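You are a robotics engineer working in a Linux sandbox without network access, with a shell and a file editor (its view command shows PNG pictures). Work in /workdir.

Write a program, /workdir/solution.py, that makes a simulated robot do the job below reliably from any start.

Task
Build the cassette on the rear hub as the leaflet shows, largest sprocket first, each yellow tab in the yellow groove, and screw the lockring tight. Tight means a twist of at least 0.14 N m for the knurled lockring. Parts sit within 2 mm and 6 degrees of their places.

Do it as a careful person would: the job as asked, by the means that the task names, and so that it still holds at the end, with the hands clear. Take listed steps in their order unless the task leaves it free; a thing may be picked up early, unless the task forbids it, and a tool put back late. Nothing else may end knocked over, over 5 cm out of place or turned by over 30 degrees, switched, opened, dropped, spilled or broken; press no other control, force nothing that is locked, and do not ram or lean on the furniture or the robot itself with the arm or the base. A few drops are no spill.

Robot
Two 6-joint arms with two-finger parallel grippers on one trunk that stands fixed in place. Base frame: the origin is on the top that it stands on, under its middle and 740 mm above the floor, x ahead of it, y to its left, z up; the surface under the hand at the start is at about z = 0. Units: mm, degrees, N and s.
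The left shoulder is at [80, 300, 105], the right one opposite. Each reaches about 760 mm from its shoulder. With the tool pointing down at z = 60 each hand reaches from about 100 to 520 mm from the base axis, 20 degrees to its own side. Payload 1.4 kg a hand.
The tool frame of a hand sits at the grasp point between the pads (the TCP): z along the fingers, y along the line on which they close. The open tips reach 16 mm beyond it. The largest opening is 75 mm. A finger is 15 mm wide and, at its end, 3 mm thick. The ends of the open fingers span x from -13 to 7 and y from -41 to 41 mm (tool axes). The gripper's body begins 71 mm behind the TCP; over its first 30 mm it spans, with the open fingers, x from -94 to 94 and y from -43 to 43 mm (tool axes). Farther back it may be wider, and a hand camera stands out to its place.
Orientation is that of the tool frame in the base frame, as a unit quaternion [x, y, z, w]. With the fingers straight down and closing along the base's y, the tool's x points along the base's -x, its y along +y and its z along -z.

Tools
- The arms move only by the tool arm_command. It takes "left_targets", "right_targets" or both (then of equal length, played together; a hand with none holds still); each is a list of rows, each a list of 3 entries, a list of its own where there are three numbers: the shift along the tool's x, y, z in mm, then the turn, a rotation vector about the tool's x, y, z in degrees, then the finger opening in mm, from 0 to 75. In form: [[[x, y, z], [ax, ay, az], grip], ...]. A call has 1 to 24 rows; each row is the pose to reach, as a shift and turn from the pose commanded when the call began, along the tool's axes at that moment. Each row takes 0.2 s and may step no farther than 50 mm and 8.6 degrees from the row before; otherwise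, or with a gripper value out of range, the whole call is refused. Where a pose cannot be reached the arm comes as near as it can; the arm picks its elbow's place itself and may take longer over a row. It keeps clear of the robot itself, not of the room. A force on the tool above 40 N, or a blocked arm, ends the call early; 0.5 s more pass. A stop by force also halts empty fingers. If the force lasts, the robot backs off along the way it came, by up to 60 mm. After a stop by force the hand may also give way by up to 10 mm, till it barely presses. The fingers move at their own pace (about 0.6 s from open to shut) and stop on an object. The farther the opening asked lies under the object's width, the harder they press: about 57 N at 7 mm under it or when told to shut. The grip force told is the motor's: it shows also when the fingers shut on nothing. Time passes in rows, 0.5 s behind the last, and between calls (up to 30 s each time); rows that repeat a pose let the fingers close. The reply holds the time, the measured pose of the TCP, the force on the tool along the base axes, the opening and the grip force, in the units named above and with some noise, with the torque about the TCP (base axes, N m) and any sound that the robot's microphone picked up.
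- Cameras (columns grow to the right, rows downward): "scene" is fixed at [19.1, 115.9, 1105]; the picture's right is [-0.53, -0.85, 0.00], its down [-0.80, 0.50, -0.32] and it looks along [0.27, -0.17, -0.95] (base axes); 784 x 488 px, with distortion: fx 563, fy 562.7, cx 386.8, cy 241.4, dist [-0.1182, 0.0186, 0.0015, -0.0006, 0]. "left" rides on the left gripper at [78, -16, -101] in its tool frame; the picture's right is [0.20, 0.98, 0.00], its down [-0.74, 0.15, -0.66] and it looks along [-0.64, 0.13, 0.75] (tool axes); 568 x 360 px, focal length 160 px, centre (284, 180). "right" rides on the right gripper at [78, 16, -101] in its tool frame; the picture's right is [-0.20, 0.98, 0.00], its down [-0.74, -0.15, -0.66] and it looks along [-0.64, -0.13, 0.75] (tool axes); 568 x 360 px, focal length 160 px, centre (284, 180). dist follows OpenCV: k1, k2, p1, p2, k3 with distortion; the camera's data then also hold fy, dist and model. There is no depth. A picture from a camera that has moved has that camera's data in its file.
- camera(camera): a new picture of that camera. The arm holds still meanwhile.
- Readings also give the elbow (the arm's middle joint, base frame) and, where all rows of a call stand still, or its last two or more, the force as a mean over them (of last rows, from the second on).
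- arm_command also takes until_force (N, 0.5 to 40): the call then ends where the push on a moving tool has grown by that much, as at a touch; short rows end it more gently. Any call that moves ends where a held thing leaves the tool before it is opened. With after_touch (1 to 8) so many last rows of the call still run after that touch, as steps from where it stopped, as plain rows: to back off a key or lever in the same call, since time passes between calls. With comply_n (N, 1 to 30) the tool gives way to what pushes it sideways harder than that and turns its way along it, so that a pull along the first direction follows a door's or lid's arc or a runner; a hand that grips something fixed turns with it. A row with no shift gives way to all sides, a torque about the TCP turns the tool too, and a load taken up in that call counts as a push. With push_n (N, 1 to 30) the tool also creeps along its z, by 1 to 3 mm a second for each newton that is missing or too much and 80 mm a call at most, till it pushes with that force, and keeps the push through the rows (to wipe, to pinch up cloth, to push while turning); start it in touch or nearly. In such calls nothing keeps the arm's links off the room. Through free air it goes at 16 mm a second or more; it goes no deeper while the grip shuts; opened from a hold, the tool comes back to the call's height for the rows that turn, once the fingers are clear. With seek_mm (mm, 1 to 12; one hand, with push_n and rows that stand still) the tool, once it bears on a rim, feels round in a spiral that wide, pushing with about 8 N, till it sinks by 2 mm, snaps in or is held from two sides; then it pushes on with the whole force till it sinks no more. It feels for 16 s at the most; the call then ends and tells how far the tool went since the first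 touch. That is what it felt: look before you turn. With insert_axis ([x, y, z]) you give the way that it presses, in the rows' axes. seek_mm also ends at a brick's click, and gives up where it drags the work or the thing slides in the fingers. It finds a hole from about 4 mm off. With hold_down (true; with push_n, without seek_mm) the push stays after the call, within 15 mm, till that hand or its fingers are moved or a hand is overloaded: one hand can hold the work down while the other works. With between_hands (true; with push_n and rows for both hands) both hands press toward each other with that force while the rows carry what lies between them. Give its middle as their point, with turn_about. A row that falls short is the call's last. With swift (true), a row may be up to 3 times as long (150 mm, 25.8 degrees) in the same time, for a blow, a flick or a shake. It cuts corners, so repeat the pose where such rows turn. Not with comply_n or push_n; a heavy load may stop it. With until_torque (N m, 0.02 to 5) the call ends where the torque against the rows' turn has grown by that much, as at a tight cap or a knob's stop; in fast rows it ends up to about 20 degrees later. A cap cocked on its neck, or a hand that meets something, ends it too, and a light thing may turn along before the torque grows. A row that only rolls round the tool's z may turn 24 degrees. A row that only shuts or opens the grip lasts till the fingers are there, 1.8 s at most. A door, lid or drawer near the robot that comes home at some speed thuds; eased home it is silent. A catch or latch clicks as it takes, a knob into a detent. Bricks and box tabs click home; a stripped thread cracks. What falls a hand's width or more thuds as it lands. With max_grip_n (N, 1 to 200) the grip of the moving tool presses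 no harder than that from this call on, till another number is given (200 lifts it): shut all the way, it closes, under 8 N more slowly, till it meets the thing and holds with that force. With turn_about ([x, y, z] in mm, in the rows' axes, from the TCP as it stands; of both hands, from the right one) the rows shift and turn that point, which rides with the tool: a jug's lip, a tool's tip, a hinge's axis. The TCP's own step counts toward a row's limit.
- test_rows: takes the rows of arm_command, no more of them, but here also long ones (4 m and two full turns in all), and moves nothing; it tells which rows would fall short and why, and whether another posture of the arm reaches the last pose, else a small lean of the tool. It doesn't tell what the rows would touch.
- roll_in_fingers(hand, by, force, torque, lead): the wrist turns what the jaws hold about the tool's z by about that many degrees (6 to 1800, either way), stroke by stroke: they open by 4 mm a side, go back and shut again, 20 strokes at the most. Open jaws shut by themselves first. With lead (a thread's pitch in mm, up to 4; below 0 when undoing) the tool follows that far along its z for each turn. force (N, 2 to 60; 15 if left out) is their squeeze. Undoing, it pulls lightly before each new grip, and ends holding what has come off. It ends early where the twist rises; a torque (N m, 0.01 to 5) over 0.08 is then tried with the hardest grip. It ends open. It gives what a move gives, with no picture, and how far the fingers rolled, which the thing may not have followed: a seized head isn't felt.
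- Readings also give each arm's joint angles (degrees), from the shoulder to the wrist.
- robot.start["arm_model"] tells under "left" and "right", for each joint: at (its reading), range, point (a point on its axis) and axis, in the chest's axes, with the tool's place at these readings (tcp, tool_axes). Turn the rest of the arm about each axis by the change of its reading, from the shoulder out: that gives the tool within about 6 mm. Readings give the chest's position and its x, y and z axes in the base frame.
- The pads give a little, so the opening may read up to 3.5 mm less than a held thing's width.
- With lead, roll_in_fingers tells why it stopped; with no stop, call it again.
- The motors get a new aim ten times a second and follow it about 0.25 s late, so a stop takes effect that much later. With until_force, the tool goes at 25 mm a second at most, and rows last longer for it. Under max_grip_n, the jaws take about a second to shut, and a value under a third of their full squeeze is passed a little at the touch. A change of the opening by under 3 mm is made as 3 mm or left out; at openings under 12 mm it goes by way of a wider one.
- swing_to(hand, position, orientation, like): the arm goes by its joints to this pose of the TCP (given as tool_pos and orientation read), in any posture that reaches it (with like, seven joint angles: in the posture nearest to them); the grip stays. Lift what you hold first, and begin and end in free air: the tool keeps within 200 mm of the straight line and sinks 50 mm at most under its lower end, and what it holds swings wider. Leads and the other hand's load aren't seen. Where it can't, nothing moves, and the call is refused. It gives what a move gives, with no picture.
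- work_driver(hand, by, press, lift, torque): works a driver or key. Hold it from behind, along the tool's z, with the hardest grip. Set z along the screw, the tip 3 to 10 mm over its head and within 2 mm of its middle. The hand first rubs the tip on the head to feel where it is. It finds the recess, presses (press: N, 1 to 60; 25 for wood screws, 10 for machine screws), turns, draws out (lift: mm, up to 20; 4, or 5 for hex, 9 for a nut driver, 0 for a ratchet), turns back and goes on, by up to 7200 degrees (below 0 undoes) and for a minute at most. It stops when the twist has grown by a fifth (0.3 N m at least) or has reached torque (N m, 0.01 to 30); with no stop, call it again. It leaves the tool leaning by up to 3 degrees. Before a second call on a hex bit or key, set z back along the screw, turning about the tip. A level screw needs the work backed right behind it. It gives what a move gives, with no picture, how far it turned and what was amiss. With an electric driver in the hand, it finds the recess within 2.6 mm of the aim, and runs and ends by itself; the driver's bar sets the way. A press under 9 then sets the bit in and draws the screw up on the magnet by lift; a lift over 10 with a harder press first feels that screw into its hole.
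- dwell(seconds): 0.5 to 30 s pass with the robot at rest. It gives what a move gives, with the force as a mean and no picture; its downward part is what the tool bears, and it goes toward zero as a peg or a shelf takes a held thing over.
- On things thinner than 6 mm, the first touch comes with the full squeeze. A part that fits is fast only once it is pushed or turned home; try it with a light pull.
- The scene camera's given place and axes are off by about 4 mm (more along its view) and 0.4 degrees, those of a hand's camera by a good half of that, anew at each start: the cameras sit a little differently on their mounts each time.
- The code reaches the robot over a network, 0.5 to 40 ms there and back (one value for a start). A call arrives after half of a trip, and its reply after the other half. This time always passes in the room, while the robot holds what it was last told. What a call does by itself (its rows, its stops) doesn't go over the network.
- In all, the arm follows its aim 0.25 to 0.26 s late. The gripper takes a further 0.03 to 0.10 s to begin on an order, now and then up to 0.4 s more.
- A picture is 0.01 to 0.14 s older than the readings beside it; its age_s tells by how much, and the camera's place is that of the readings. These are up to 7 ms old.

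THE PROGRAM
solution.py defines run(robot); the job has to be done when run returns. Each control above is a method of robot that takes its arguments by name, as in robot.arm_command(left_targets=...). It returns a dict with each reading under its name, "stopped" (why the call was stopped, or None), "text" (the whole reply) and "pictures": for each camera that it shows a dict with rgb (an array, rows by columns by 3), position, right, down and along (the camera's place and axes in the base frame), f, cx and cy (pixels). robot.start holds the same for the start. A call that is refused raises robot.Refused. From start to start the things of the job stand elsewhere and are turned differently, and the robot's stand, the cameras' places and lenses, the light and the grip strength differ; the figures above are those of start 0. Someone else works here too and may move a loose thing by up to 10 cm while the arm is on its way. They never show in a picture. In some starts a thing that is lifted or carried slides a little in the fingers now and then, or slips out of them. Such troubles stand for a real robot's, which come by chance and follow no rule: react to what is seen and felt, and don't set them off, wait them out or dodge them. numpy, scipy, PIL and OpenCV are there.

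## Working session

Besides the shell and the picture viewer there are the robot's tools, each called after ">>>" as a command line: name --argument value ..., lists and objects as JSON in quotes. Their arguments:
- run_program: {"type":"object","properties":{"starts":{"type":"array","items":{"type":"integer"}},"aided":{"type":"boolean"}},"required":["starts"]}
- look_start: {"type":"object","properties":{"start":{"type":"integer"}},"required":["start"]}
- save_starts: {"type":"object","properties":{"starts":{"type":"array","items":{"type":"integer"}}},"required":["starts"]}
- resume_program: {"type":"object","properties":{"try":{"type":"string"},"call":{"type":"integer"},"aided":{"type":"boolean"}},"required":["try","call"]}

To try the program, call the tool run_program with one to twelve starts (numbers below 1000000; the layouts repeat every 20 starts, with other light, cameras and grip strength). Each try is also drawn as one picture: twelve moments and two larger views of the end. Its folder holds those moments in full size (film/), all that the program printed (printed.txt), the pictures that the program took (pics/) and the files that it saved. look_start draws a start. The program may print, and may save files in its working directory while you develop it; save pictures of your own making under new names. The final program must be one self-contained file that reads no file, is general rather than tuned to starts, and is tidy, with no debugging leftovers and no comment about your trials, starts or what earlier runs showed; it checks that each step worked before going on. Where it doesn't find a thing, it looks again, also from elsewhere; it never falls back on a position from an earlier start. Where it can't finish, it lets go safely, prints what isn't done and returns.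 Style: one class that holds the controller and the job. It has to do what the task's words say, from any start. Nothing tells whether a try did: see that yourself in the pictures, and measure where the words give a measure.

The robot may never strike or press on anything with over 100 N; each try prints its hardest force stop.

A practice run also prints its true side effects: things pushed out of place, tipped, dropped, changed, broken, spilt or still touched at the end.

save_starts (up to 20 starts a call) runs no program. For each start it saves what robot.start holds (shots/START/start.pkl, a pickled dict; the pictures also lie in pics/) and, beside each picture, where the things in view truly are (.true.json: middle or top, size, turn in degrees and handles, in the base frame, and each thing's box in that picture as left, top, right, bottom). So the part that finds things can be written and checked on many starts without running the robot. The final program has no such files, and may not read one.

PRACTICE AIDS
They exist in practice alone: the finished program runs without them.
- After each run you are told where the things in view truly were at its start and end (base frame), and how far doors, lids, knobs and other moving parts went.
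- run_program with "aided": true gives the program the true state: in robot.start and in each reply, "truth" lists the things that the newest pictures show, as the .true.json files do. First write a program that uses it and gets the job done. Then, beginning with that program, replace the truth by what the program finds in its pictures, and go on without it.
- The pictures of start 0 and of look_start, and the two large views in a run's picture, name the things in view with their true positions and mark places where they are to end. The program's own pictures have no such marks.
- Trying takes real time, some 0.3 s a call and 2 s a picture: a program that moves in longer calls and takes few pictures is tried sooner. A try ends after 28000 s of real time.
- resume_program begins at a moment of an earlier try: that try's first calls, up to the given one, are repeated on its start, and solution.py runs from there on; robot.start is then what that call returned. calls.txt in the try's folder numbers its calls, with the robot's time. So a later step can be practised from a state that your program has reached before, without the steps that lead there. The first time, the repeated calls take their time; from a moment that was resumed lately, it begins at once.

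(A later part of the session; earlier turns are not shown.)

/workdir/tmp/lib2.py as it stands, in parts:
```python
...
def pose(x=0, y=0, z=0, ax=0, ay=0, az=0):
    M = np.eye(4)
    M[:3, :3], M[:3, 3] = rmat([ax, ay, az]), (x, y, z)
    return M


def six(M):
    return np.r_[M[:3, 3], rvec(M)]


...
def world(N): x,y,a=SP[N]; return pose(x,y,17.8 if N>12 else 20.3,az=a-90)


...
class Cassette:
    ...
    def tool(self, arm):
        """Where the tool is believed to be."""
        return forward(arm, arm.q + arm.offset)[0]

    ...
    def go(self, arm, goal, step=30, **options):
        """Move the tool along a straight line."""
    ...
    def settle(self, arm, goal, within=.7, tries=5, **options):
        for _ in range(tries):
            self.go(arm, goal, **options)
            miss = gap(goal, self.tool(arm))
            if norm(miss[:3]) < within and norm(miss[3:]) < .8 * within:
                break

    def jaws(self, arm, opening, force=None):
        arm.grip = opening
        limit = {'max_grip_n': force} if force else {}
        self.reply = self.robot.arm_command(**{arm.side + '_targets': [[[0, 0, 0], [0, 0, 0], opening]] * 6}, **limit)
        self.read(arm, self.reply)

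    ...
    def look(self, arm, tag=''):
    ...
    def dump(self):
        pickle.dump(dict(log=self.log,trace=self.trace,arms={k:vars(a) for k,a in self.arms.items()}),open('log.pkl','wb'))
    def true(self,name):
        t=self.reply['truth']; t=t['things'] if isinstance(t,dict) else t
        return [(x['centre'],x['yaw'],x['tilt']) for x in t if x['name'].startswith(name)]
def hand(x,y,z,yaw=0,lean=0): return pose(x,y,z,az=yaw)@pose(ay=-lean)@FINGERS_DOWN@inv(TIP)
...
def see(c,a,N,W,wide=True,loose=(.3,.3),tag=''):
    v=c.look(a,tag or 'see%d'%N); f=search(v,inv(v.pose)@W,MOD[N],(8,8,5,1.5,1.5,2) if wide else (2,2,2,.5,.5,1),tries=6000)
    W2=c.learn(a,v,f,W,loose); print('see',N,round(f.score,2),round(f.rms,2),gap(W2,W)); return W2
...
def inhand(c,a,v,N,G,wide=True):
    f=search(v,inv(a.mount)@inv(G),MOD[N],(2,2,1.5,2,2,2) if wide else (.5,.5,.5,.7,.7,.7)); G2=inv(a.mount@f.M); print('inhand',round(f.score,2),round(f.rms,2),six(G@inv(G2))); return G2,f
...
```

View /workdir/tmp/a.png

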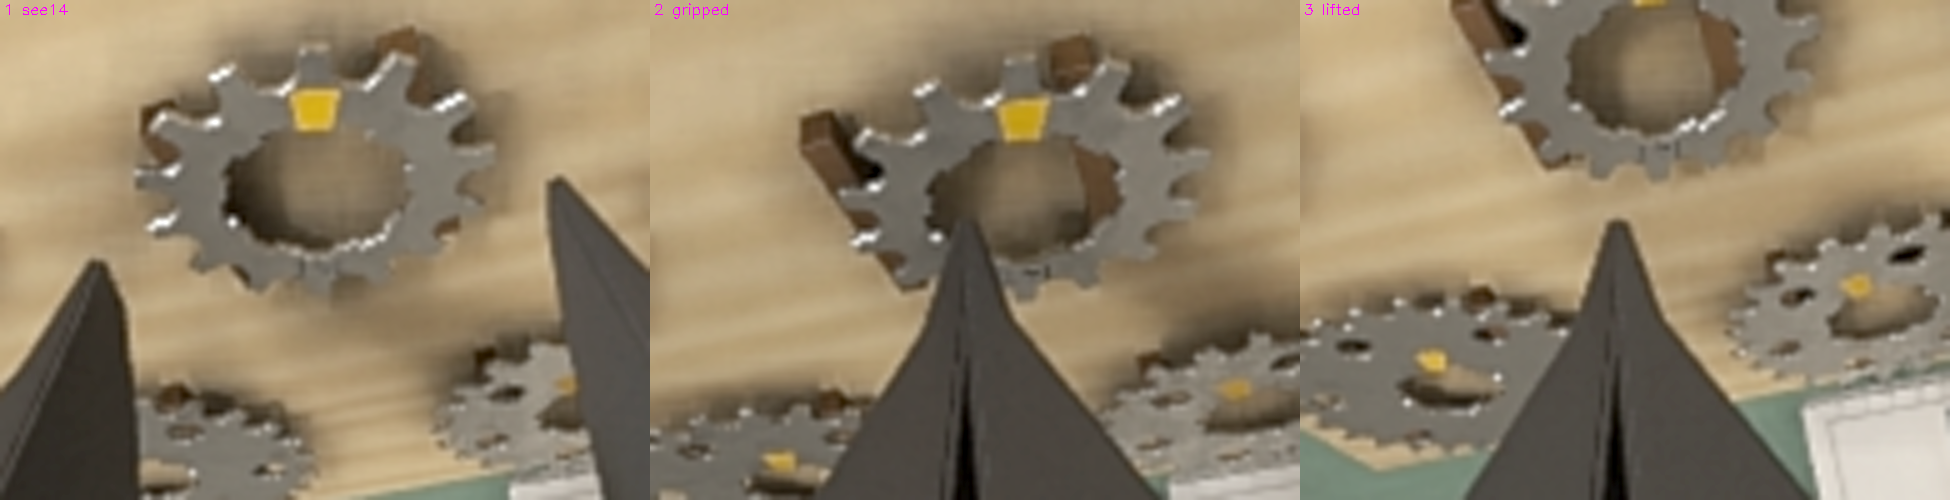

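```bash
cd /workdir && ls && cat mk.sh && wc -l src/*.py && cat src/vis.py
```

```text
mk.sh
pics
runs
shots
solution.py
src
start0
tmp
cd /workdir; cat src/vis.py src/dbg.py src/arm.py src/hook.py src/xlib.py > tmp/lib2.py; cat tmp/lib2.py src/$1.py > solution.py
  156 src/arm.py
   17 src/dbg.py
   13 src/hook.py
  220 src/vis.py
   27 src/x1.py
   16 src/x2.py
   18 src/x3.py
   29 src/x4.py
   47 src/xlib.py
  543 total
from types import SimpleNamespace as Bag

import cv2
import numpy as np
from numpy.linalg import inv, norm
from scipy.spatial.transform import Rotation

# Poses are 4 x 4 matrices, in mm and degrees.


def rmat(v):
    return cv2.Rodrigues(np.radians(np.array(v, float)))[0]


def rvec(M):
    return np.degrees(Rotation.from_matrix(M[:3, :3]).as_rotvec())


def pose(x=0, y=0, z=0, ax=0, ay=0, az=0):
    M = np.eye(4)
    M[:3, :3], M[:3, 3] = rmat([ax, ay, az]), (x, y, z)
    return M


def six(M):
    return np.r_[M[:3, 3], rvec(M)]


def apply(M, P):
    return np.asarray(P) @ M[:3, :3].T + M[:3, 3]


def yaw_of(M):
    return np.degrees(np.arctan2(M[1, 0] - M[0, 1], M[0, 0] + M[1, 1]))


def tilt_of(M):
    return np.degrees(np.arccos(np.clip(M[2, 2], -1, 1)))


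def level(M, z=None):
    return pose(M[0, 3], M[1, 3], M[2, 3] if z is None else z, az=yaw_of(M))


def wrap(a, period=360):
    return (a + period / 2) % period - period / 2


# Edge models. A row holds a point, its outward normal, its tangent, the height of the wall
# under it, and weights on log RGB that give more inside the edge than outside.

METAL, YELLOW, RED, BLUE = (-1, 0, 1, .5), (.5, .5, -1, 0), (1, -1, 0, 0), (-1, 0, 1, 0)
DARK = (-.33, -.33, -.33, 0)


def arc(r, angles, colour, x=0, z=0, out=1, wall=0):
    a = np.radians(angles)
    N = np.c_[np.cos(a), np.sin(a), 0 * a]
    return np.c_[N * r + [x, 0, z], out * N, np.cross([0, 0, 1], N), np.tile([wall, *colour], (len(a), 1))]


def circle(r, n, colour, **more):
    return arc(r, np.arange(n) * 360 / n, colour, **more)


def line(a, b, n, normal, colour, wall=0):
    a, b = np.array(a, float), np.array(b, float)
    P = a + (b - a) * ((np.arange(n) + .5) / n)[:, None]
    return np.c_[P, np.tile([*normal, *(b - a) / norm(b - a), wall, *colour], (n, 1))]


def moved(M, model):
    R = M[:3, :3].T
    return np.c_[apply(M, model[:, :3]), model[:, 3:6] @ R, model[:, 6:9] @ R, model[:, 9:]]


def sprocket_edges(teeth, thick):
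    pitch = 6.35 / np.sin(np.pi / teeth)
    gap = arc(4, [115, 148, 180, 212, 245], METAL, x=pitch, out=-1, wall=thick)
    rows = [moved(pose(az=90 + k * 360 / teeth), gap) for k in range(teeth)]
    rows += [moved(pose(az=90 + 180 / teeth), circle(pitch + 2.3, teeth, METAL, wall=1.8)),
             circle(17, 36, METAL, out=-1, wall=thick)[2:-1]]
    if teeth >= 20:
        hole = circle(5.2, 10, METAL, x=pitch - 13.3, out=-1, wall=thick)
        rows += [moved(pose(az=a), hole) for a in range(30, 360, 60)]
    end = min(26, pitch - 5)
    rows += [moved(pose(az=9 * s), line((17, 0, 0), (end, 0, 0), 5, (0, s, 0), YELLOW)) for s in (-1, 1)]
    return np.vstack(rows)


def hub_edges(eye):
    """The hub's edges that can be seen from eye; the origin is the top of the splines, x points to the groove."""
    side = line((59.75, -56, -121.3), (59.75, 56, -121.3), 24, (1, 0, 0), BLUE, wall=8.7)
    rows = [moved(pose(az=a), side) for a in (90, 180, 270)] + [side[[0, 1, 2, -3, -2, -1]]]
    flanks = np.degrees(np.arctan2(eye[1], eye[0])) + np.r_[45:131:12, -45:-131:-12]
    rows = np.vstack(rows + [arc(29.5, flanks, DARK, z=z, wall=2.2) for z in (-41.4, -94.1)])
    for r, z in [(17, z) for z in range(-120, 8, 4)] + [(29.5, -42), (29.5, -95)]:
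        t = ((z - rows[:, 2]) / (eye[2] - rows[:, 2]))[:, None]
        rows = rows[(rows[:, 2] > z - 3) | (norm(rows[:, :2] * (1 - t) + t * eye[:2], axis=1) > r + 2)]
    groove = [line((15.8, 3.9 * s, -35), (15.8, 3.9 * s, -1), 12, (0, s, 0), YELLOW) for s in (-1, 1)]
    ends = [line((r, -2.8, z), (r, 2.8, z), 8, (0, 0, s), YELLOW) for r, z, s in ((15, .3, 1), (15.8, -36.6, -1))]
    return np.vstack([rows, *groove, *ends])


def finger_corners(width, side):
    corners = [(6.2, 0, 15), (-5.6, 0, 14.3), (-36.4, 0, -28.4), (7.4, 2.2, 14.5), (8.9, 6.3, -14.5), (9.8, 21.6, -53.9)]
    return (np.array(corners) + [0, width / 2, 0]) * [1, side, 1]


def finger_edges(width):
    rows = []
    for s in (-1, 1):
        near, far, back, outer, knee, root = finger_corners(width, s)
        rows += [line(near, far, 4, (0, -s, 0), DARK), line(far, back, 16, (0, -s, 0), DARK), line(near, outer, 2, (1, 0, 1), DARK),
                 line(outer, knee, 10, (0, s, 0), DARK), line(knee, root, 14, (0, s, 0), DARK)]
    return np.vstack(rows)


# Pictures.


def make_view(picture):
    rgb, f = picture['rgb'], np.array([picture['f'], picture.get('fy', picture['f'])], float)
    c = np.array([picture['cx'], picture['cy']]) - .5
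    free = np.ones(rgb.shape[:2], np.float32)
    if picture.get('dist') is not None:
        K = np.array([[f[0], 0, c[0]], [0, f[1], c[1]], [0, 0, 1]])
        c = c + 60
        wide = K + [[0, 0, 60], [0, 0, 60], [0, 0, 0]]
        maps = cv2.initUndistortRectifyMap(K, np.array(picture['dist'], float), None, wide,
                                           (rgb.shape[1] + 120, rgb.shape[0] + 120), cv2.CV_32FC1)
        rgb, free = cv2.remap(rgb, *maps, cv2.INTER_CUBIC), cv2.remap(free, *maps, cv2.INTER_LINEAR)
    axes = np.array([picture['right'], picture['down'], picture['along']], float).T
    image = rgb.astype(np.float32)
    return Bag(image=image, log=np.log(cv2.GaussianBlur(image, (0, 0), .6) + 12), free=free, f=f, c=c,
               pose=pose(*picture['position'], *rvec(axes)))


def project(view, P):
    return P[..., :2] / np.maximum(P[..., 2:], 1) * view.f + view.c


def sample(image, uv, how=cv2.INTER_LINEAR):
    uv = uv.clip(-9999, 9999).astype(np.float32)
    return cv2.remap(image, uv[..., 0], uv[..., 1], how)


def hide(view, points, margin=2):
    """Leave out of all fits the part of the picture that these points (camera frame) span."""
    hull = cv2.convexHull(project(view, points).clip(-3000, 3000).round().astype(np.int32))
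    cv2.fillConvexPoly(view.free, hull, 0)
    cv2.polylines(view.free, [hull], True, 0, max(1, 2 * margin))


def outline(view, M, model):
    """The model's visible edge points, their pixels and their normals in the picture."""
    P = model[:, :3].copy()
    P[:, 2] -= model[:, 9] * (((inv(M)[:3, 3] - P) * model[:, 3:6]).sum(1) > 0)
    uv = project(view, apply(M, P))
    t = project(view, apply(M, P + .1 * model[:, 6:9])) - uv
    n = np.c_[t[:, 1], -t[:, 0]] / (norm(t, axis=1)[:, None] + 1e-12)
    n *= np.sign(((project(view, apply(M, P + .1 * model[:, 3:6])) - uv) * n).sum(1))[:, None]
    return P, uv, n


def contrast_of(step, model):
    """How much a step in log RGB across each edge looks like that edge."""
    return np.maximum((step * model[..., 10:13]).sum(-1), model[..., 13] * abs(step.mean(-1)) - (model[..., 13] == 0) - .03)


def score(view, Ms, model, reach=1.3):
    """For each pose: the share of the unhidden edges that show their contrast."""
    P, _, n = outline(view, Ms[0], model)
    uv = project(view, P @ Ms[:, :3, :3].transpose(0, 2, 1) + Ms[:, None, :3, 3])
    inner, outer = uv - reach * n, uv + reach * n
    contrast = contrast_of(sample(view.log, inner) - sample(view.log, outer), model)
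    free = sample(view.free, inner) * sample(view.free, outer) > .99
    return ((4 * contrast).clip(-1, 1) * free).sum(1) / np.maximum(free.sum(1), .35 * len(model))


def refine(view, M, model, guess, spread, reaches=(3, 2, 1.5, 1.2, 1.2)):
    """Pull the pose M (camera frame) onto the picture's edges, within spread of the guess."""
    prior, swell = np.diag(1 / np.r_[spread, .3] ** 2), 0
    for r in reaches:
        P, uv, n = outline(view, M, model)
        s = np.arange(-r - 1, r + 1.01, .25)
        along = uv[:, None] + (s + swell)[None, :, None] * n[:, None]
        tone, colour = sample(view.log, along), sample(view.image, along, cv2.INTER_CUBIC)
        contrast = contrast_of(tone[:, :-8] - tone[:, 8:], model[:, None])
        slope, s = norm(colour[:, 2:-6] - colour[:, 6:-2], axis=2), s[4:-4]
        merit = contrast.clip(0, .3) * (np.sqrt(slope) if r < 2.5 else 1) * np.exp(-.5 * (s / (1.5 * r)) ** 2)
        k = merit.argmax(1)
        away = abs(s - s[k][:, None])
        peak = np.maximum(merit - .6 * merit.max(1)[:, None], 0) * (away < 1.3) + 1e-9 * (away == 0)
        found = uv + (peak @ s / peak.sum(1) + swell)[:, None] * n
        trust = (contrast[np.arange(len(k)), k] / .2).clip(0, 1) ** 2 * (k > 0) * (k < len(s) - 1)
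        trust *= sample(view.free, along).min(1) > .99
        for _ in range(3):
            C = apply(M, P)
            depth, nf = np.maximum(C[:, 2:], 1), n * view.f
            miss = ((project(view, C) - found) * n).sum(1) + swell
            grad = np.c_[nf, -(nf * C[:, :2] / depth).sum(1)] / depth @ M[:3, :3]
            J = np.c_[grad, np.radians(np.cross(P, grad)), np.ones(len(P))]
            w = 2 * trust / (1 + (3 * miss / r) ** 2)
            H = J.T @ (J * w[:, None]) + prior
            x = -np.linalg.solve(H, J.T @ (w * miss) + prior @ np.r_[six(inv(guess) @ M), swell])
            M, swell = M @ pose(*x[:6]), swell + x[6]
    return Bag(M=M, cov=inv(H)[:6, :6], score=score(view, M[None], model)[0], swell=swell, miss=miss, w=w,
               rms=np.sqrt(w @ miss ** 2 / max(w.sum(), 1e-6)))


def search(view, guess, model, spread, tries=2500, keep=4):
    """The best fit of the model near the guess (camera frame); spread is per axis of the model."""
    x = np.random.default_rng(0).normal(size=(tries, 6)) * spread
    x[0] = 0
    steps = np.tile(np.eye(4), (tries, 1, 1))
    steps[:, :3, :3], steps[:, :3, 3] = Rotation.from_rotvec(x[:, 3:], degrees=True).as_matrix(), x[:, :3]
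    Ms = guess @ steps
    best = np.argsort(-score(view, Ms, model, 2))[:keep]
    return max((refine(view, Ms[k], model, guess, 2 * np.array(spread)) for k in best), key=lambda fit: fit.score)
```

```bash
cd /workdir && cat src/arm.py && cat src/hook.py && cat src/xlib.py && cat src/x4.py && cat src/dbg.py && cat tmp/s.py
```

```text
# The arms.

JOINTS = [0, 1, 3, 4, 5, 6]
FRICTION = np.array([.3, .95, .6, .45, .45, .6])
FINGERS_DOWN = pose(ay=180)
TIP = pose(6.8, 0, 15)


def forward(arm, q):
    """The tool's pose at the joint angles q, and its change per degree of each joint."""
    M, axes, points = np.eye(4), [], []
    for axis, point, angle in zip(arm.axes, arm.points, q - arm.rest):
        axes.append(M[:3, :3] @ axis)
        points.append(apply(M, point))
        turn = pose(0, 0, 0, *axis * angle)
        turn[:3, 3] = point - turn[:3, :3] @ point
        M = M @ turn
    M = M @ arm.tool
    return M, np.vstack([np.radians(np.cross(axes, M[:3, 3] - np.array(points))).T, np.array(axes).T])


def gap(goal, M):
    """From M to the goal: shift and turn along the base's axes."""
    return np.r_[goal[:3, 3] - M[:3, 3], rvec(goal @ inv(M))]


def solve(arm, goal, q, margin=1):
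    """Joint angles for a pose of the tool, and by how much they miss it."""
    weight = np.array([1, 1, 1, 3.5, 3.5, 3.5])
    for _ in range(25):
        M, J = forward(arm, q)
        miss, J = gap(goal, M) * weight, J * weight[:, None]
        step = np.linalg.solve(J.T @ J + .003 * np.eye(6), J.T @ miss).clip(-20, 20)
        before, q = q, np.clip(q + step, arm.limits[:, 0] + margin, arm.limits[:, 1] - margin)
        if abs(q - before).max() < .01:
            break
    return q, norm(miss)


def between(A, B, t):
    M = A @ pose(0, 0, 0, *rvec(inv(A) @ B) * t)
    M[:3, 3] = A[:3, 3] + (B[:3, 3] - A[:3, 3]) * t
    return M


class Cassette:
    def __init__(self, robot):
        self.robot = robot
        self.arms = {side: self.make_arm(side, robot.start) for side in ('left', 'right')}

    # Moving.

    def make_arm(self, side, start):
        model, chest = start['arm_model'][side], pose(*start['chest position'])
        axes = np.array(model['axis'])[JOINTS]
        arm = Bag(side=side, axes=axes / norm(axes, axis=1)[:, None], points=apply(chest, model['point'])[JOINTS],
                  rest=np.array(model['at'])[JOINTS], limits=np.array(model['range'])[JOINTS],
                  tool=chest @ pose(*model['tcp'], *rvec(np.array(model['tool_axes']).T)),
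                  offset=np.zeros(6), doubt=np.diag([1, 1.5, 1.5, 2, 2, 2.]) ** 2, sag=np.zeros(6), sag_doubt=np.full(6, .3 ** 2), grip=75)
        self.read(arm, start)
        arm.aim = arm.q.copy()
        view = make_view(start['pictures'][side])
        arm.mount = inv(forward(arm, arm.q)[0]) @ view.pose
        fit = search(view, inv(arm.mount), finger_edges(arm.width), (2.5, 2.5, 2.5, .15, .15, .15))
        arm.mount = inv(fit.M)
        return arm

    def read(self, arm, reply):
        side = arm.side
        told = pose(*reply[side + '_tool_pos'], *Rotation.from_quat(reply[side + '_orientation']).as_rotvec(degrees=True))
        arm.q = solve(arm, told, np.array(reply[side + '_joint angles'])[JOINTS], -5)[0]
        arm.width, arm.squeeze = reply[side + '_width'], reply[side + '_finger_force']
        arm.force, arm.torque = np.array(reply[side + '_ft_force']), np.array(reply[side + '_wrist_torque'])

    def tool(self, arm):
        """Where the tool is believed to be."""
        return forward(arm, arm.q + arm.offset)[0]

    def play(self, arm, goals, free=True, extra=None, **options):
        """One call with a row for each pose; every joint is led by what its friction holds it back."""
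        start, origin, rows = arm.q, inv(forward(arm, arm.aim)[0]), []
        q, mark, way, lead = start, start, np.zeros(6), arm.aim - start
        for k, goal in enumerate(goals):
            q = solve(arm, goal, q + arm.offset)[0] - arm.offset
            moving = abs(q - mark) > .06
            way, mark = np.where(moving, np.sign(q - mark), way), np.where(moving, q, mark)
            lead = np.where(way != 0, arm.sag + FRICTION * way, lead)
            if extra is not None: lead = arm.sag + extra[k] * FRICTION
            row = six(origin @ forward(arm, q + lead)[0]).tolist()
            rows.append([row[:3], row[3:], arm.grip])
        reply = self.reply = self.robot.arm_command(**{arm.side + '_targets': rows}, **options)
        self.read(arm, reply)
        arm.aim = arm.q.copy() if reply['stopped'] else q + lead
        travel = abs(arm.q - start)
        arm.doubt += np.diag((.04 + .04 * travel) ** 2)
        arm.sag_doubt += (.03 + .01 * travel.max()) ** 2
        if free and not reply['stopped']:
            gain = (way * (arm.q - start) > .15) * arm.sag_doubt / (arm.sag_doubt + .25 ** 2)
            arm.sag += gain * (q - arm.q)
            arm.sag_doubt *= 1 - gain
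        self.trace.append((arm.side, start, q, lead, arm.q, free))
        return reply

    def go(self, arm, goal, step=30, **options):
        """Move the tool along a straight line."""
        start = self.tool(arm)
        way = gap(goal, start)
        n = int(np.ceil(max(.5, norm(way[:3]) / step, norm(way[3:]) / 6)))
        times = list(np.arange(1, n + 1) / n)
        if norm(way[:3]) / n > 6:
            times[-1:] = 1 - .35 / n, 1 - .1 / n, 1
        for k in range(0, len(times), 24):
            reply = self.play(arm, [between(start, goal, t) for t in times[k:k + 24]], **options)
            if reply['stopped']:
                break
        return reply

    def settle(self, arm, goal, within=.7, tries=5, **options):
        for _ in range(tries):
            self.go(arm, goal, **options)
            miss = gap(goal, self.tool(arm))
            if norm(miss[:3]) < within and norm(miss[3:]) < .8 * within:
                break

    def jaws(self, arm, opening, force=None):
        arm.grip = opening
        limit = {'max_grip_n': force} if force else {}
        self.reply = self.robot.arm_command(**{arm.side + '_targets': [[[0, 0, 0], [0, 0, 0], opening]] * 6}, **limit)
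        self.read(arm, self.reply)

    # Seeing.

    def look(self, arm, tag=''):
        reply = self.robot.camera(camera=arm.side)
        view = make_view(reply['pictures'][arm.side])
        view.pose = self.tool(arm) @ arm.mount
        for s in (-1, 1):
            hide(view, apply(inv(arm.mount), finger_corners(arm.width, s)))
        hide(view, apply(inv(arm.mount), [(x, y, z) for x in (-35, 25) for y in (-65, 65) for z in (-55, -110)]))
        self.record(arm, reply, view, tag)
        return view

    def learn(self, arm, view, fit, place, loose):
        """Correct the joints' offsets by a fit of a thing that lies level at about this place."""
        seen = view.pose @ fit.M
        M, J = forward(arm, arm.q + arm.offset)
        J[:3] += np.radians(np.cross(J[3:].T, seen[:3, 3] - M[:3, 3])).T
        R = np.kron(np.eye(2), seen[:3, :3])
        noise = R @ fit.cov @ R.T + np.diag(np.square([loose[0], loose[0], .2, .1, .1, loose[1]]))
        gain = arm.doubt @ J.T @ inv(J @ arm.doubt @ J.T + noise)
        arm.offset = arm.offset + gain @ gap(place, seen)
        arm.doubt = (np.eye(6) - gain @ J) @ arm.doubt
        view.pose = self.tool(arm) @ arm.mount
        return view.pose @ fit.M
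    trace=[]; log=[]
    def record(self,arm,reply,view,tag):
        t=reply.get('truth'); self.truth=t
        self.log.append(dict(tag=tag,side=arm.side,rgb=view.image.astype(np.uint8),free=view.free>.5,pose=view.pose,q=arm.q,offset=arm.offset,mount=arm.mount,width=arm.width,truth=t))
    def dump(self):
        pickle.dump(dict(log=self.log,trace=self.trace,arms={k:vars(a) for k,a in self.arms.items()}),open('log.pkl','wb'))
    def true(self,name):
        t=self.reply['truth']; t=t['things'] if isinstance(t,dict) else t
        return [(x['centre'],x['yaw'],x['tilt']) for x in t if x['name'].startswith(name)]
def hand(x,y,z,yaw=0,lean=0): return pose(x,y,z,az=yaw)@pose(ay=-lean)@FINGERS_DOWN@inv(TIP)
def logview(e):
    im=e['rgb'].astype(np.float32)
    return Bag(image=im,log=np.log(cv2.GaussianBlur(im,(0,0),.6)+12),free=e['free'].astype(np.float32),f=np.array([159.7,159.7]),c=np.array([283.5,179.5]),pose=e['pose'])
MOD={N:sprocket_edges(N,4.3 if N==12 else 1.8) for N in SP}
HUB=pose(350,-130,140.8,az=180)
def rim(N): return 6.35/np.sin(np.pi/N)+2.3
def see(c,a,N,W,wide=True,loose=(.3,.3),tag=''):
    v=c.look(a,tag or 'see%d'%N); f=search(v,inv(v.pose)@W,MOD[N],(8,8,5,1.5,1.5,2) if wide else (2,2,2,.5,.5,1),tries=6000)
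    W2=c.learn(a,v,f,W,loose); print('see',N,round(f.score,2),round(f.rms,2),gap(W2,W)); return W2
def grip_pose(yaw,lean,r,side,depth,t=1.8):
    h=depth+t/2; L=np.radians(max(lean,1)); mid=.5*(min(h/np.tan(L),12*np.cos(L)+max(0,h-12*np.sin(L))*.6)-h*np.tan(L))
    return pose(az=yaw-180)@hand(-mid,side*r,-t-depth,0,lean)
def inhand(c,a,v,N,G,wide=True):
    f=search(v,inv(a.mount)@inv(G),MOD[N],(2,2,1.5,2,2,2) if wide else (.5,.5,.5,.7,.7,.7)); G2=inv(a.mount@f.M); print('inhand',round(f.score,2),round(f.rms,2),six(G@inv(G2))); return G2,f
def seehub(c,a,v,held=None,wide=True):
    if held: hide(v,apply(held[1],circle(rim(held[0])+1,24,DARK)[:,:3]))
    M=inv(v.pose)@HUB; f=search(v,M,hub_edges(inv(M)[:3,3]),(6,6,5,1,1,1.5) if wide else (1.5,1.5,1.5,.4,.4,.4),tries=5000)
    print('hub',round(f.score,2),round(f.rms,2),gap(v.pose@f.M,HUB),np.sqrt(np.diag(f.cov))); c.learn(a,v,f,HUB,(.1,.1)); return f
def pick(c,a,N,yaw,lean,side,depth=3,force=20):
    W=world(N); r=(rim(N)+15)/2; G=grip_pose(yaw,lean,r,side,depth)
    a.grip=rim(N)-15+13 if side else 75
    c.go(a,pose(z=45)@W@G); W=see(c,a,N,W)
    c.settle(a,pose(z=12)@W@G,1.5,2); W=see(c,a,N,W,False)
    c.settle(a,W@G,1,4,step=4); print('at',six(inv(W)@c.tool(a)@inv(G)))
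    c.jaws(a,0,force); c.jaws(a,0); print('width',a.width,a.squeeze,rim(N)-16)
    G,f=inhand(c,a,c.look(a,'gripped'),N,inv(W)@c.tool(a))
    c.go(a,pose(z=30)@c.tool(a),step=6); G,f=inhand(c,a,c.look(a,'lifted'),N,G); print('tip in part',apply(pose(az=180-yaw)@G@TIP,[0,0,0]))
    return G
COR=dict(zip(SP,[[0.1,.15,.01],[.29,-.16,.03],[.03,-.05,.1],[.33,.15,.07],[0,0,0],[-.25,-.24,.03],[.02,.21,-.11],[.03,.09,-.08],[-.28,-.38,-.09]]))
def boardmodel(skip):
    b=np.vstack([moved(inv(HUB)@world(n)@pose(COR[n][0],COR[n][1],az=COR[n][2]),MOD[n]) for n in SP if n not in skip]); b[:,13]=0; return b
def measure(c,a,N,G,tag,wide=False,held=True):
    v=c.look(a,tag); f=None
    if held:
        f=search(v,inv(a.mount)@inv(G),MOD[N],(.7,.7,.7,2,2,1),tries=800); G=inv(a.mount@f.M)
        hide(v,apply(f.M,circle(rim(N)+1,24,DARK)[:,:3]))
    else: hide(v,apply(inv(v.pose)@HUB,circle(rim(N)+6,24,DARK)[:,:3]))
    M=inv(v.pose)@HUB
    h=search(v,M,hub_edges(inv(M)[:3,3]),(6,6,5,1,1,1.5) if wide else (1,1,1,.3,.3,.3),tries=3000 if wide else 500)
    h=refine(v,h.M,boardmodel([N]),h.M,np.array([3,3,3,1,1,1])); c.learn(a,v,h,HUB,(.1,.1))
    return G,six(inv(HUB)@c.tool(a)@inv(G)),f and f.score
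def path(keys,step=1.2,astep=2):
    out=[]
    for A,B in zip(keys,keys[1:]):
        w=gap(B,A); n=int(np.ceil(max(.5,norm(w[:3])/step,norm(w[3:])/astep))); out+=[between(A,B,(k+1)/n) for k in range(n)]
    return out
def follow(c,a,parts,G,**kw):
    P=path(parts,**kw)
    for k in range(0,len(P),24): c.play(a,[p@G for p in P[k:k+24]],free=False)
def tipped(u,theta,off,z,t=1.8): return pose(az=u)@pose(off,0,z,ay=theta)@pose(az=-u)@pose(z=t)
def run(robot):
    c=Cassette(robot)
    try: test(c)
    finally: c.dump()
def test(c):
    a=c.arms['right']; N=14
    G=pick(c,a,N,10,20,0,4,200)
    c.go(a,pose(350,-290,175,az=180)@G)
    c.go(a,pose(z=35)@HUB@G); G,rel,s=measure(c,a,N,G,'above',True)
    c.go(a,pose(z=18)@HUB@G); G,rel,s=measure(c,a,N,G,'above',True)
    def out():
        rel=inv(HUB)@c.tool(a)@inv(G)
        if rel[2,3]<0: follow(c,a,[HUB@rel,HUB@pose(z=rel[2,3]),HUB@pose(z=9)],G,step=1)
        else: c.go(a,pose(z=9-rel[2,3])@c.tool(a),step=2,free=False)
    T=[('level',0,0,0)]*4+[('hook',u,dx,dy) for u in (0,180,90) for dx,dy in ((0,0),(0,1.5),(0,-1.5))]+[('seek',0,dx,dy) for dx,dy in ((0,0),(2,0),(0,2))]
    for mode,u,dx,dy in T:
        P=HUB@pose(az=u)@pose(dx,dy)@pose(az=-u); S=P@(tipped(u,12,2.5,6) if mode=='hook' else pose(z=4))
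        c.go(a,pose(z=2)@S@G,step=3); G,rel,s=measure(c,a,N,G,'')
        c.settle(a,S@G,1,3,step=3); F0=a.force; mid=''
        if mode=='level': c.go(a,pose(z=-7)@P@G,step=1,free=False)
        if mode=='hook':
            follow(c,a,[S,P@tipped(u,12,2.5,-2),P@tipped(u,12,-3,-4)],G); mid=six(inv(HUB)@c.tool(a)@inv(G)).round(1)
            follow(c,a,[P@tipped(u,12,-3,-4),P@tipped(u,0,-3,-7),P@tipped(u,0,0,-10)],G)
        if mode=='seek':
            r=c.robot.arm_command(right_targets=[[[0,0,0],[0,0,0],0]]*4,push_n=8,seek_mm=3,insert_axis=(c.tool(a)[:3,:3].T@[0,0,-1]).tolist()); c.read(a,r); a.aim=a.q.copy(); mid=r['text'][:230]
        G2,rel,s=measure(c,a,N,G,'%s %g %g'%(mode,u,dy))
        print((mode,u,dx,dy),mid,'to',rel.round(1),'slip',six(G@inv(G2))[3:].round(0),'F',(a.force-F0).round(0),round(s,2)); G=G2
        out()
        if s<.4: return
import pickle, json
np.set_printoptions(suppress=True,linewidth=200,precision=2)
def draw(v,M,mod,sc=4,pad=40,gamma=1,im=None):
    im=cv2.resize((255*(v.image/255)**gamma).astype(np.uint8),None,fx=sc,fy=sc,interpolation=cv2.INTER_CUBIC)
    u0=outline(v,M,mod)[1]; fr=sample(v.free,u0[None])[0]>.99; uv=(u0+.5)*sc-.5
    for u,f in zip(uv.clip(-9999,9999),fr): cv2.circle(im,tuple(int(round(k)) for k in u),1,(255,0,255) if f else (0,120,255),-1)
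    a=np.maximum(uv.min(0).astype(int)-pad,0); b=np.maximum(uv.max(0).astype(int)+pad,a+10)
    return im[a[1]:b[1],a[0]:b[0]]
def mont(ims,cols,out='tmp/a.png'):
    H=max(i.shape[0] for i in ims);W=max(i.shape[1] for i in ims)
    ims=[cv2.copyMakeBorder(i,0,H-i.shape[0],0,W-i.shape[1],0) for i in ims]
    while len(ims)%cols: ims.append(ims[0]*0)
    cv2.imwrite(out,np.vstack([np.hstack(ims[i:i+cols]) for i in range(0,len(ims),cols)])[:,:,::-1])
def picfile(p):
    d=json.load(open(p[:-4]+'.json')); d['rgb']=cv2.imread(p)[:,:,::-1].copy(); return d
SP={28:(425,185,-82),26:(428,-448,-104),24:(435,40,-85),22:(438,-310,-73),20:(285,200,-99),18:(295,-465,-78),16:(310,85,-96),14:(320,-358,-106),12:(320,-8,-80)}
def world(N): x,y,a=SP[N]; return pose(x,y,17.8 if N>12 else 20.3,az=a-90)
import sys; sys.path.insert(0,'tmp')
from lib2 import *
import glob
# usage: s.py run idx,idx,.. [scale] [box] [cols]
L=pickle.load(open(glob.glob('runs/%03d_*/log.pkl'%int(sys.argv[1]))[0],'rb'))['log']
ids=range(len(L)) if sys.argv[2]=='all' else range(*map(int,sys.argv[2].split(':'))) if ':' in sys.argv[2] else [int(i) for i in sys.argv[2].split(',')]
sc=float(sys.argv[3]) if len(sys.argv)>3 else 2; b=[int(x) for x in (sys.argv[4] if len(sys.argv)>4 else '170,50,400,240').split(',')]
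ims=[]
for i in ids:
    im=cv2.resize(L[i]['rgb'][b[1]:b[3],b[0]:b[2]],None,fx=sc,fy=sc,interpolation=cv2.INTER_CUBIC); im=(255*(im/255)**.75).astype(np.uint8); cv2.putText(im,'%d %s'%(i,L[i]['tag']),(3,14),0,.5,(255,0,255),1); ims.append(im)
mont(ims,int(sys.argv[5]) if len(sys.argv)>5 else 4)
```

View /workdir/start0/pics/000_scene.png

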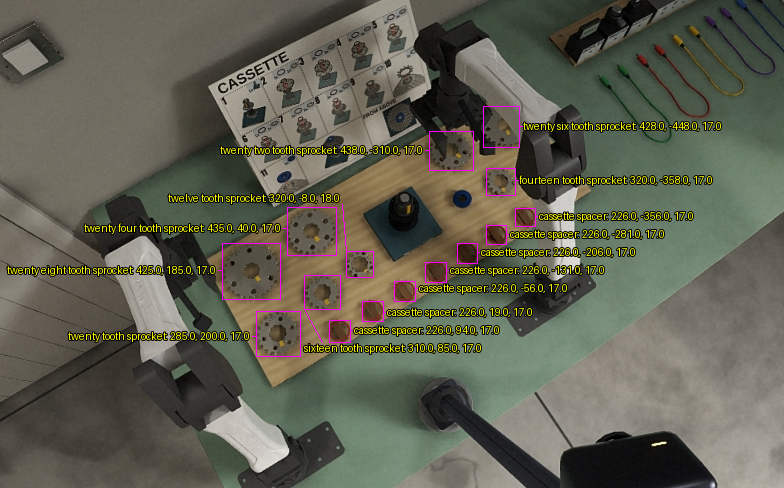

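```bash
cd /workdir && cat > src/x5.py <<'EOF'
def run(robot):
    c=Cassette(robot)
    try: test(c)
    finally: c.dump()
def test(c):
    a=c.arms['right']; N=22; W=world(N); pitch=6.35/np.sin(np.pi/N)
    mid=90-6.5*360/N; al=np.radians(1.5*360/N); lean=8
    # tool faces the centre from the rim; tip corner lies 12 mm outside the far corner
    G=pose(az=mid)@pose(pitch*np.cos(al)-1.5+11.8,0,-6.5,az=180)@hand(0,0,0,0,lean)
    a.grip=2*(pitch*np.sin(al)-1.3)
    c.go(a,pose(z=45)@W@G); W=see(c,a,N,W)
    c.settle(a,pose(z=12)@W@G,1.5,2); W=see(c,a,N,W,False)
    c.settle(a,pose(z=9)@W@G,.8,8,step=3); print(six(inv(W)@c.tool(a)@inv(G)),a.force,a.width); c.look(a,'over')
    c.go(a,W@G,step=2,free=False); print('at',six(inv(W)@c.tool(a)@inv(G)),a.force); W2=see(c,a,N,W,False)
    c.jaws(a,0,20); c.jaws(a,0); print('width',a.width,a.squeeze); c.look(a,'shut')
    c.jaws(a,0,200); print('width',a.width,a.squeeze); c.look(a,'hard')
    G=inv(W)@c.tool(a)
    c.go(a,pose(z=30)@c.tool(a),step=6); G,f=inhand(c,a,c.look(a,'lifted'),N,G); print(c.true('twenty two'))
EOF
sh mk.sh x5
```

```text
(no output)
```

>>> run_program --starts '[0]' --aided true

```text
start 0: the program ran to its end; ended at 21 s after 23 calls; force stops 0; side effects: none; picture: runs/014_start0/film.png
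truly, at the start (base frame, mm): twenty eight tooth sprocket middle [425.0, 185.0, 17.0], turned -82.0 degrees; cassette spacer middle [226.0, 94.0, 17.0], turned -90.0 degrees; twenty six tooth sprocket middle [428.0, -448.0, 17.0], turned -104.0 degrees; cassette spacer middle [226.0, 19.0, 17.0], turned -90.0 degrees; twenty four tooth sprocket middle [435.0, 40.0, 17.0], turned -85.0 degrees; cassette spacer middle [226.0, -56.0, 17.0], turned -90.0 degrees; twenty two tooth sprocket middle [438.0, -310.0, 17.0], turned -73.0 degrees; cassette spacer middle [226.0, -131.0, 17.0], turned -90.0 degrees; twenty tooth sprocket middle [285.0, 200.0, 17.0], turned -99.0 degrees; cassette spacer middle [226.0, -206.0, 17.0], turned -90.0 degrees; eighteen tooth sprocket middle [295.0, -465.0, 17.0], turned -78.0 degrees; cassette spacer middle [226.0, -281.0, 17.0], turned -90.0 degrees; sixteen tooth sprocket middle [310.0, 85.0, 17.0], turned -96.0 degrees; cassette spacer middle [226.0, -356.0, 17.0], turned -90.0 degrees; fourteen tooth sprocket middle [320.0, -358.0, 17.0], turned -106.0 degrees; twelve tooth sprocket middle [320.0, -8.0, 18.0], turned -80.0 degrees
truly, at the end (base frame, mm): twenty eight tooth sprocket middle [425.0, 185.0, 17.0], turned -82.0 degrees; cassette spacer middle [226.0, 94.0, 17.0], turned -90.0 degrees; twenty six tooth sprocket middle [428.0, -448.0, 17.0], turned -104.0 degrees; cassette spacer middle [226.0, 19.0, 17.0], turned -90.0 degrees; twenty four tooth sprocket middle [435.0, 40.0, 17.0], turned -85.0 degrees; cassette spacer middle [226.0, -56.0, 17.0], turned -90.0 degrees; twenty two tooth sprocket middle [438.0, -309.0, 17.0], turned -73.0 degrees; cassette spacer middle [226.0, -131.0, 17.0], turned -90.0 degrees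; twenty tooth sprocket middle [285.0, 200.0, 17.0], turned -99.0 degrees; cassette spacer middle [226.0, -206.0, 17.0], turned -90.0 degrees; eighteen tooth sprocket middle [295.0, -465.0, 17.0], turned -78.0 degrees; cassette spacer middle [226.0, -281.0, 17.0], turned -90.0 degrees; sixteen tooth sprocket middle [310.0, 85.0, 17.0], turned -96.0 degrees; cassette spacer middle [226.0, -356.0, 17.0], turned -90.0 degrees; fourteen tooth sprocket middle [320.0, -358.0, 17.0], turned -106.0 degrees; twelve tooth sprocket middle [320.0, -8.0, 18.0], turned -80.0 degrees
see 22 0.87 0.2 [ 0.42 -0.06 -0.48 -0.14 -0.64 -0.07]
see 22 0.72 0.21 [ 0.44  0.52 -0.32  0.35 -0.27  0.34]
[-1.14  0.13  8.11  0.02 -0.01  0.23] [-2.4 -0.2  0.5] 35.0
at [-0.92  1.04  4.87 -0.09  0.13 -0.45] [0.7 0.4 7.9]
see 22 0.45 0.29 [-2.35 -0.18  2.42  0.15 -0.78 -1.03]
width 0.0 43.8
width 0.0 43.4
inhand 0.27 0.22 [ 0.92 -3.55 -2.77 -0.68  1.85  1.22]
[([438.0, -309.0, 17.0], -73.0, 0)]
```

```bash
cd /workdir && python tmp/s.py 14 1,2,3,4 3 170,60,400,260 2
```

```text
(no output)
```

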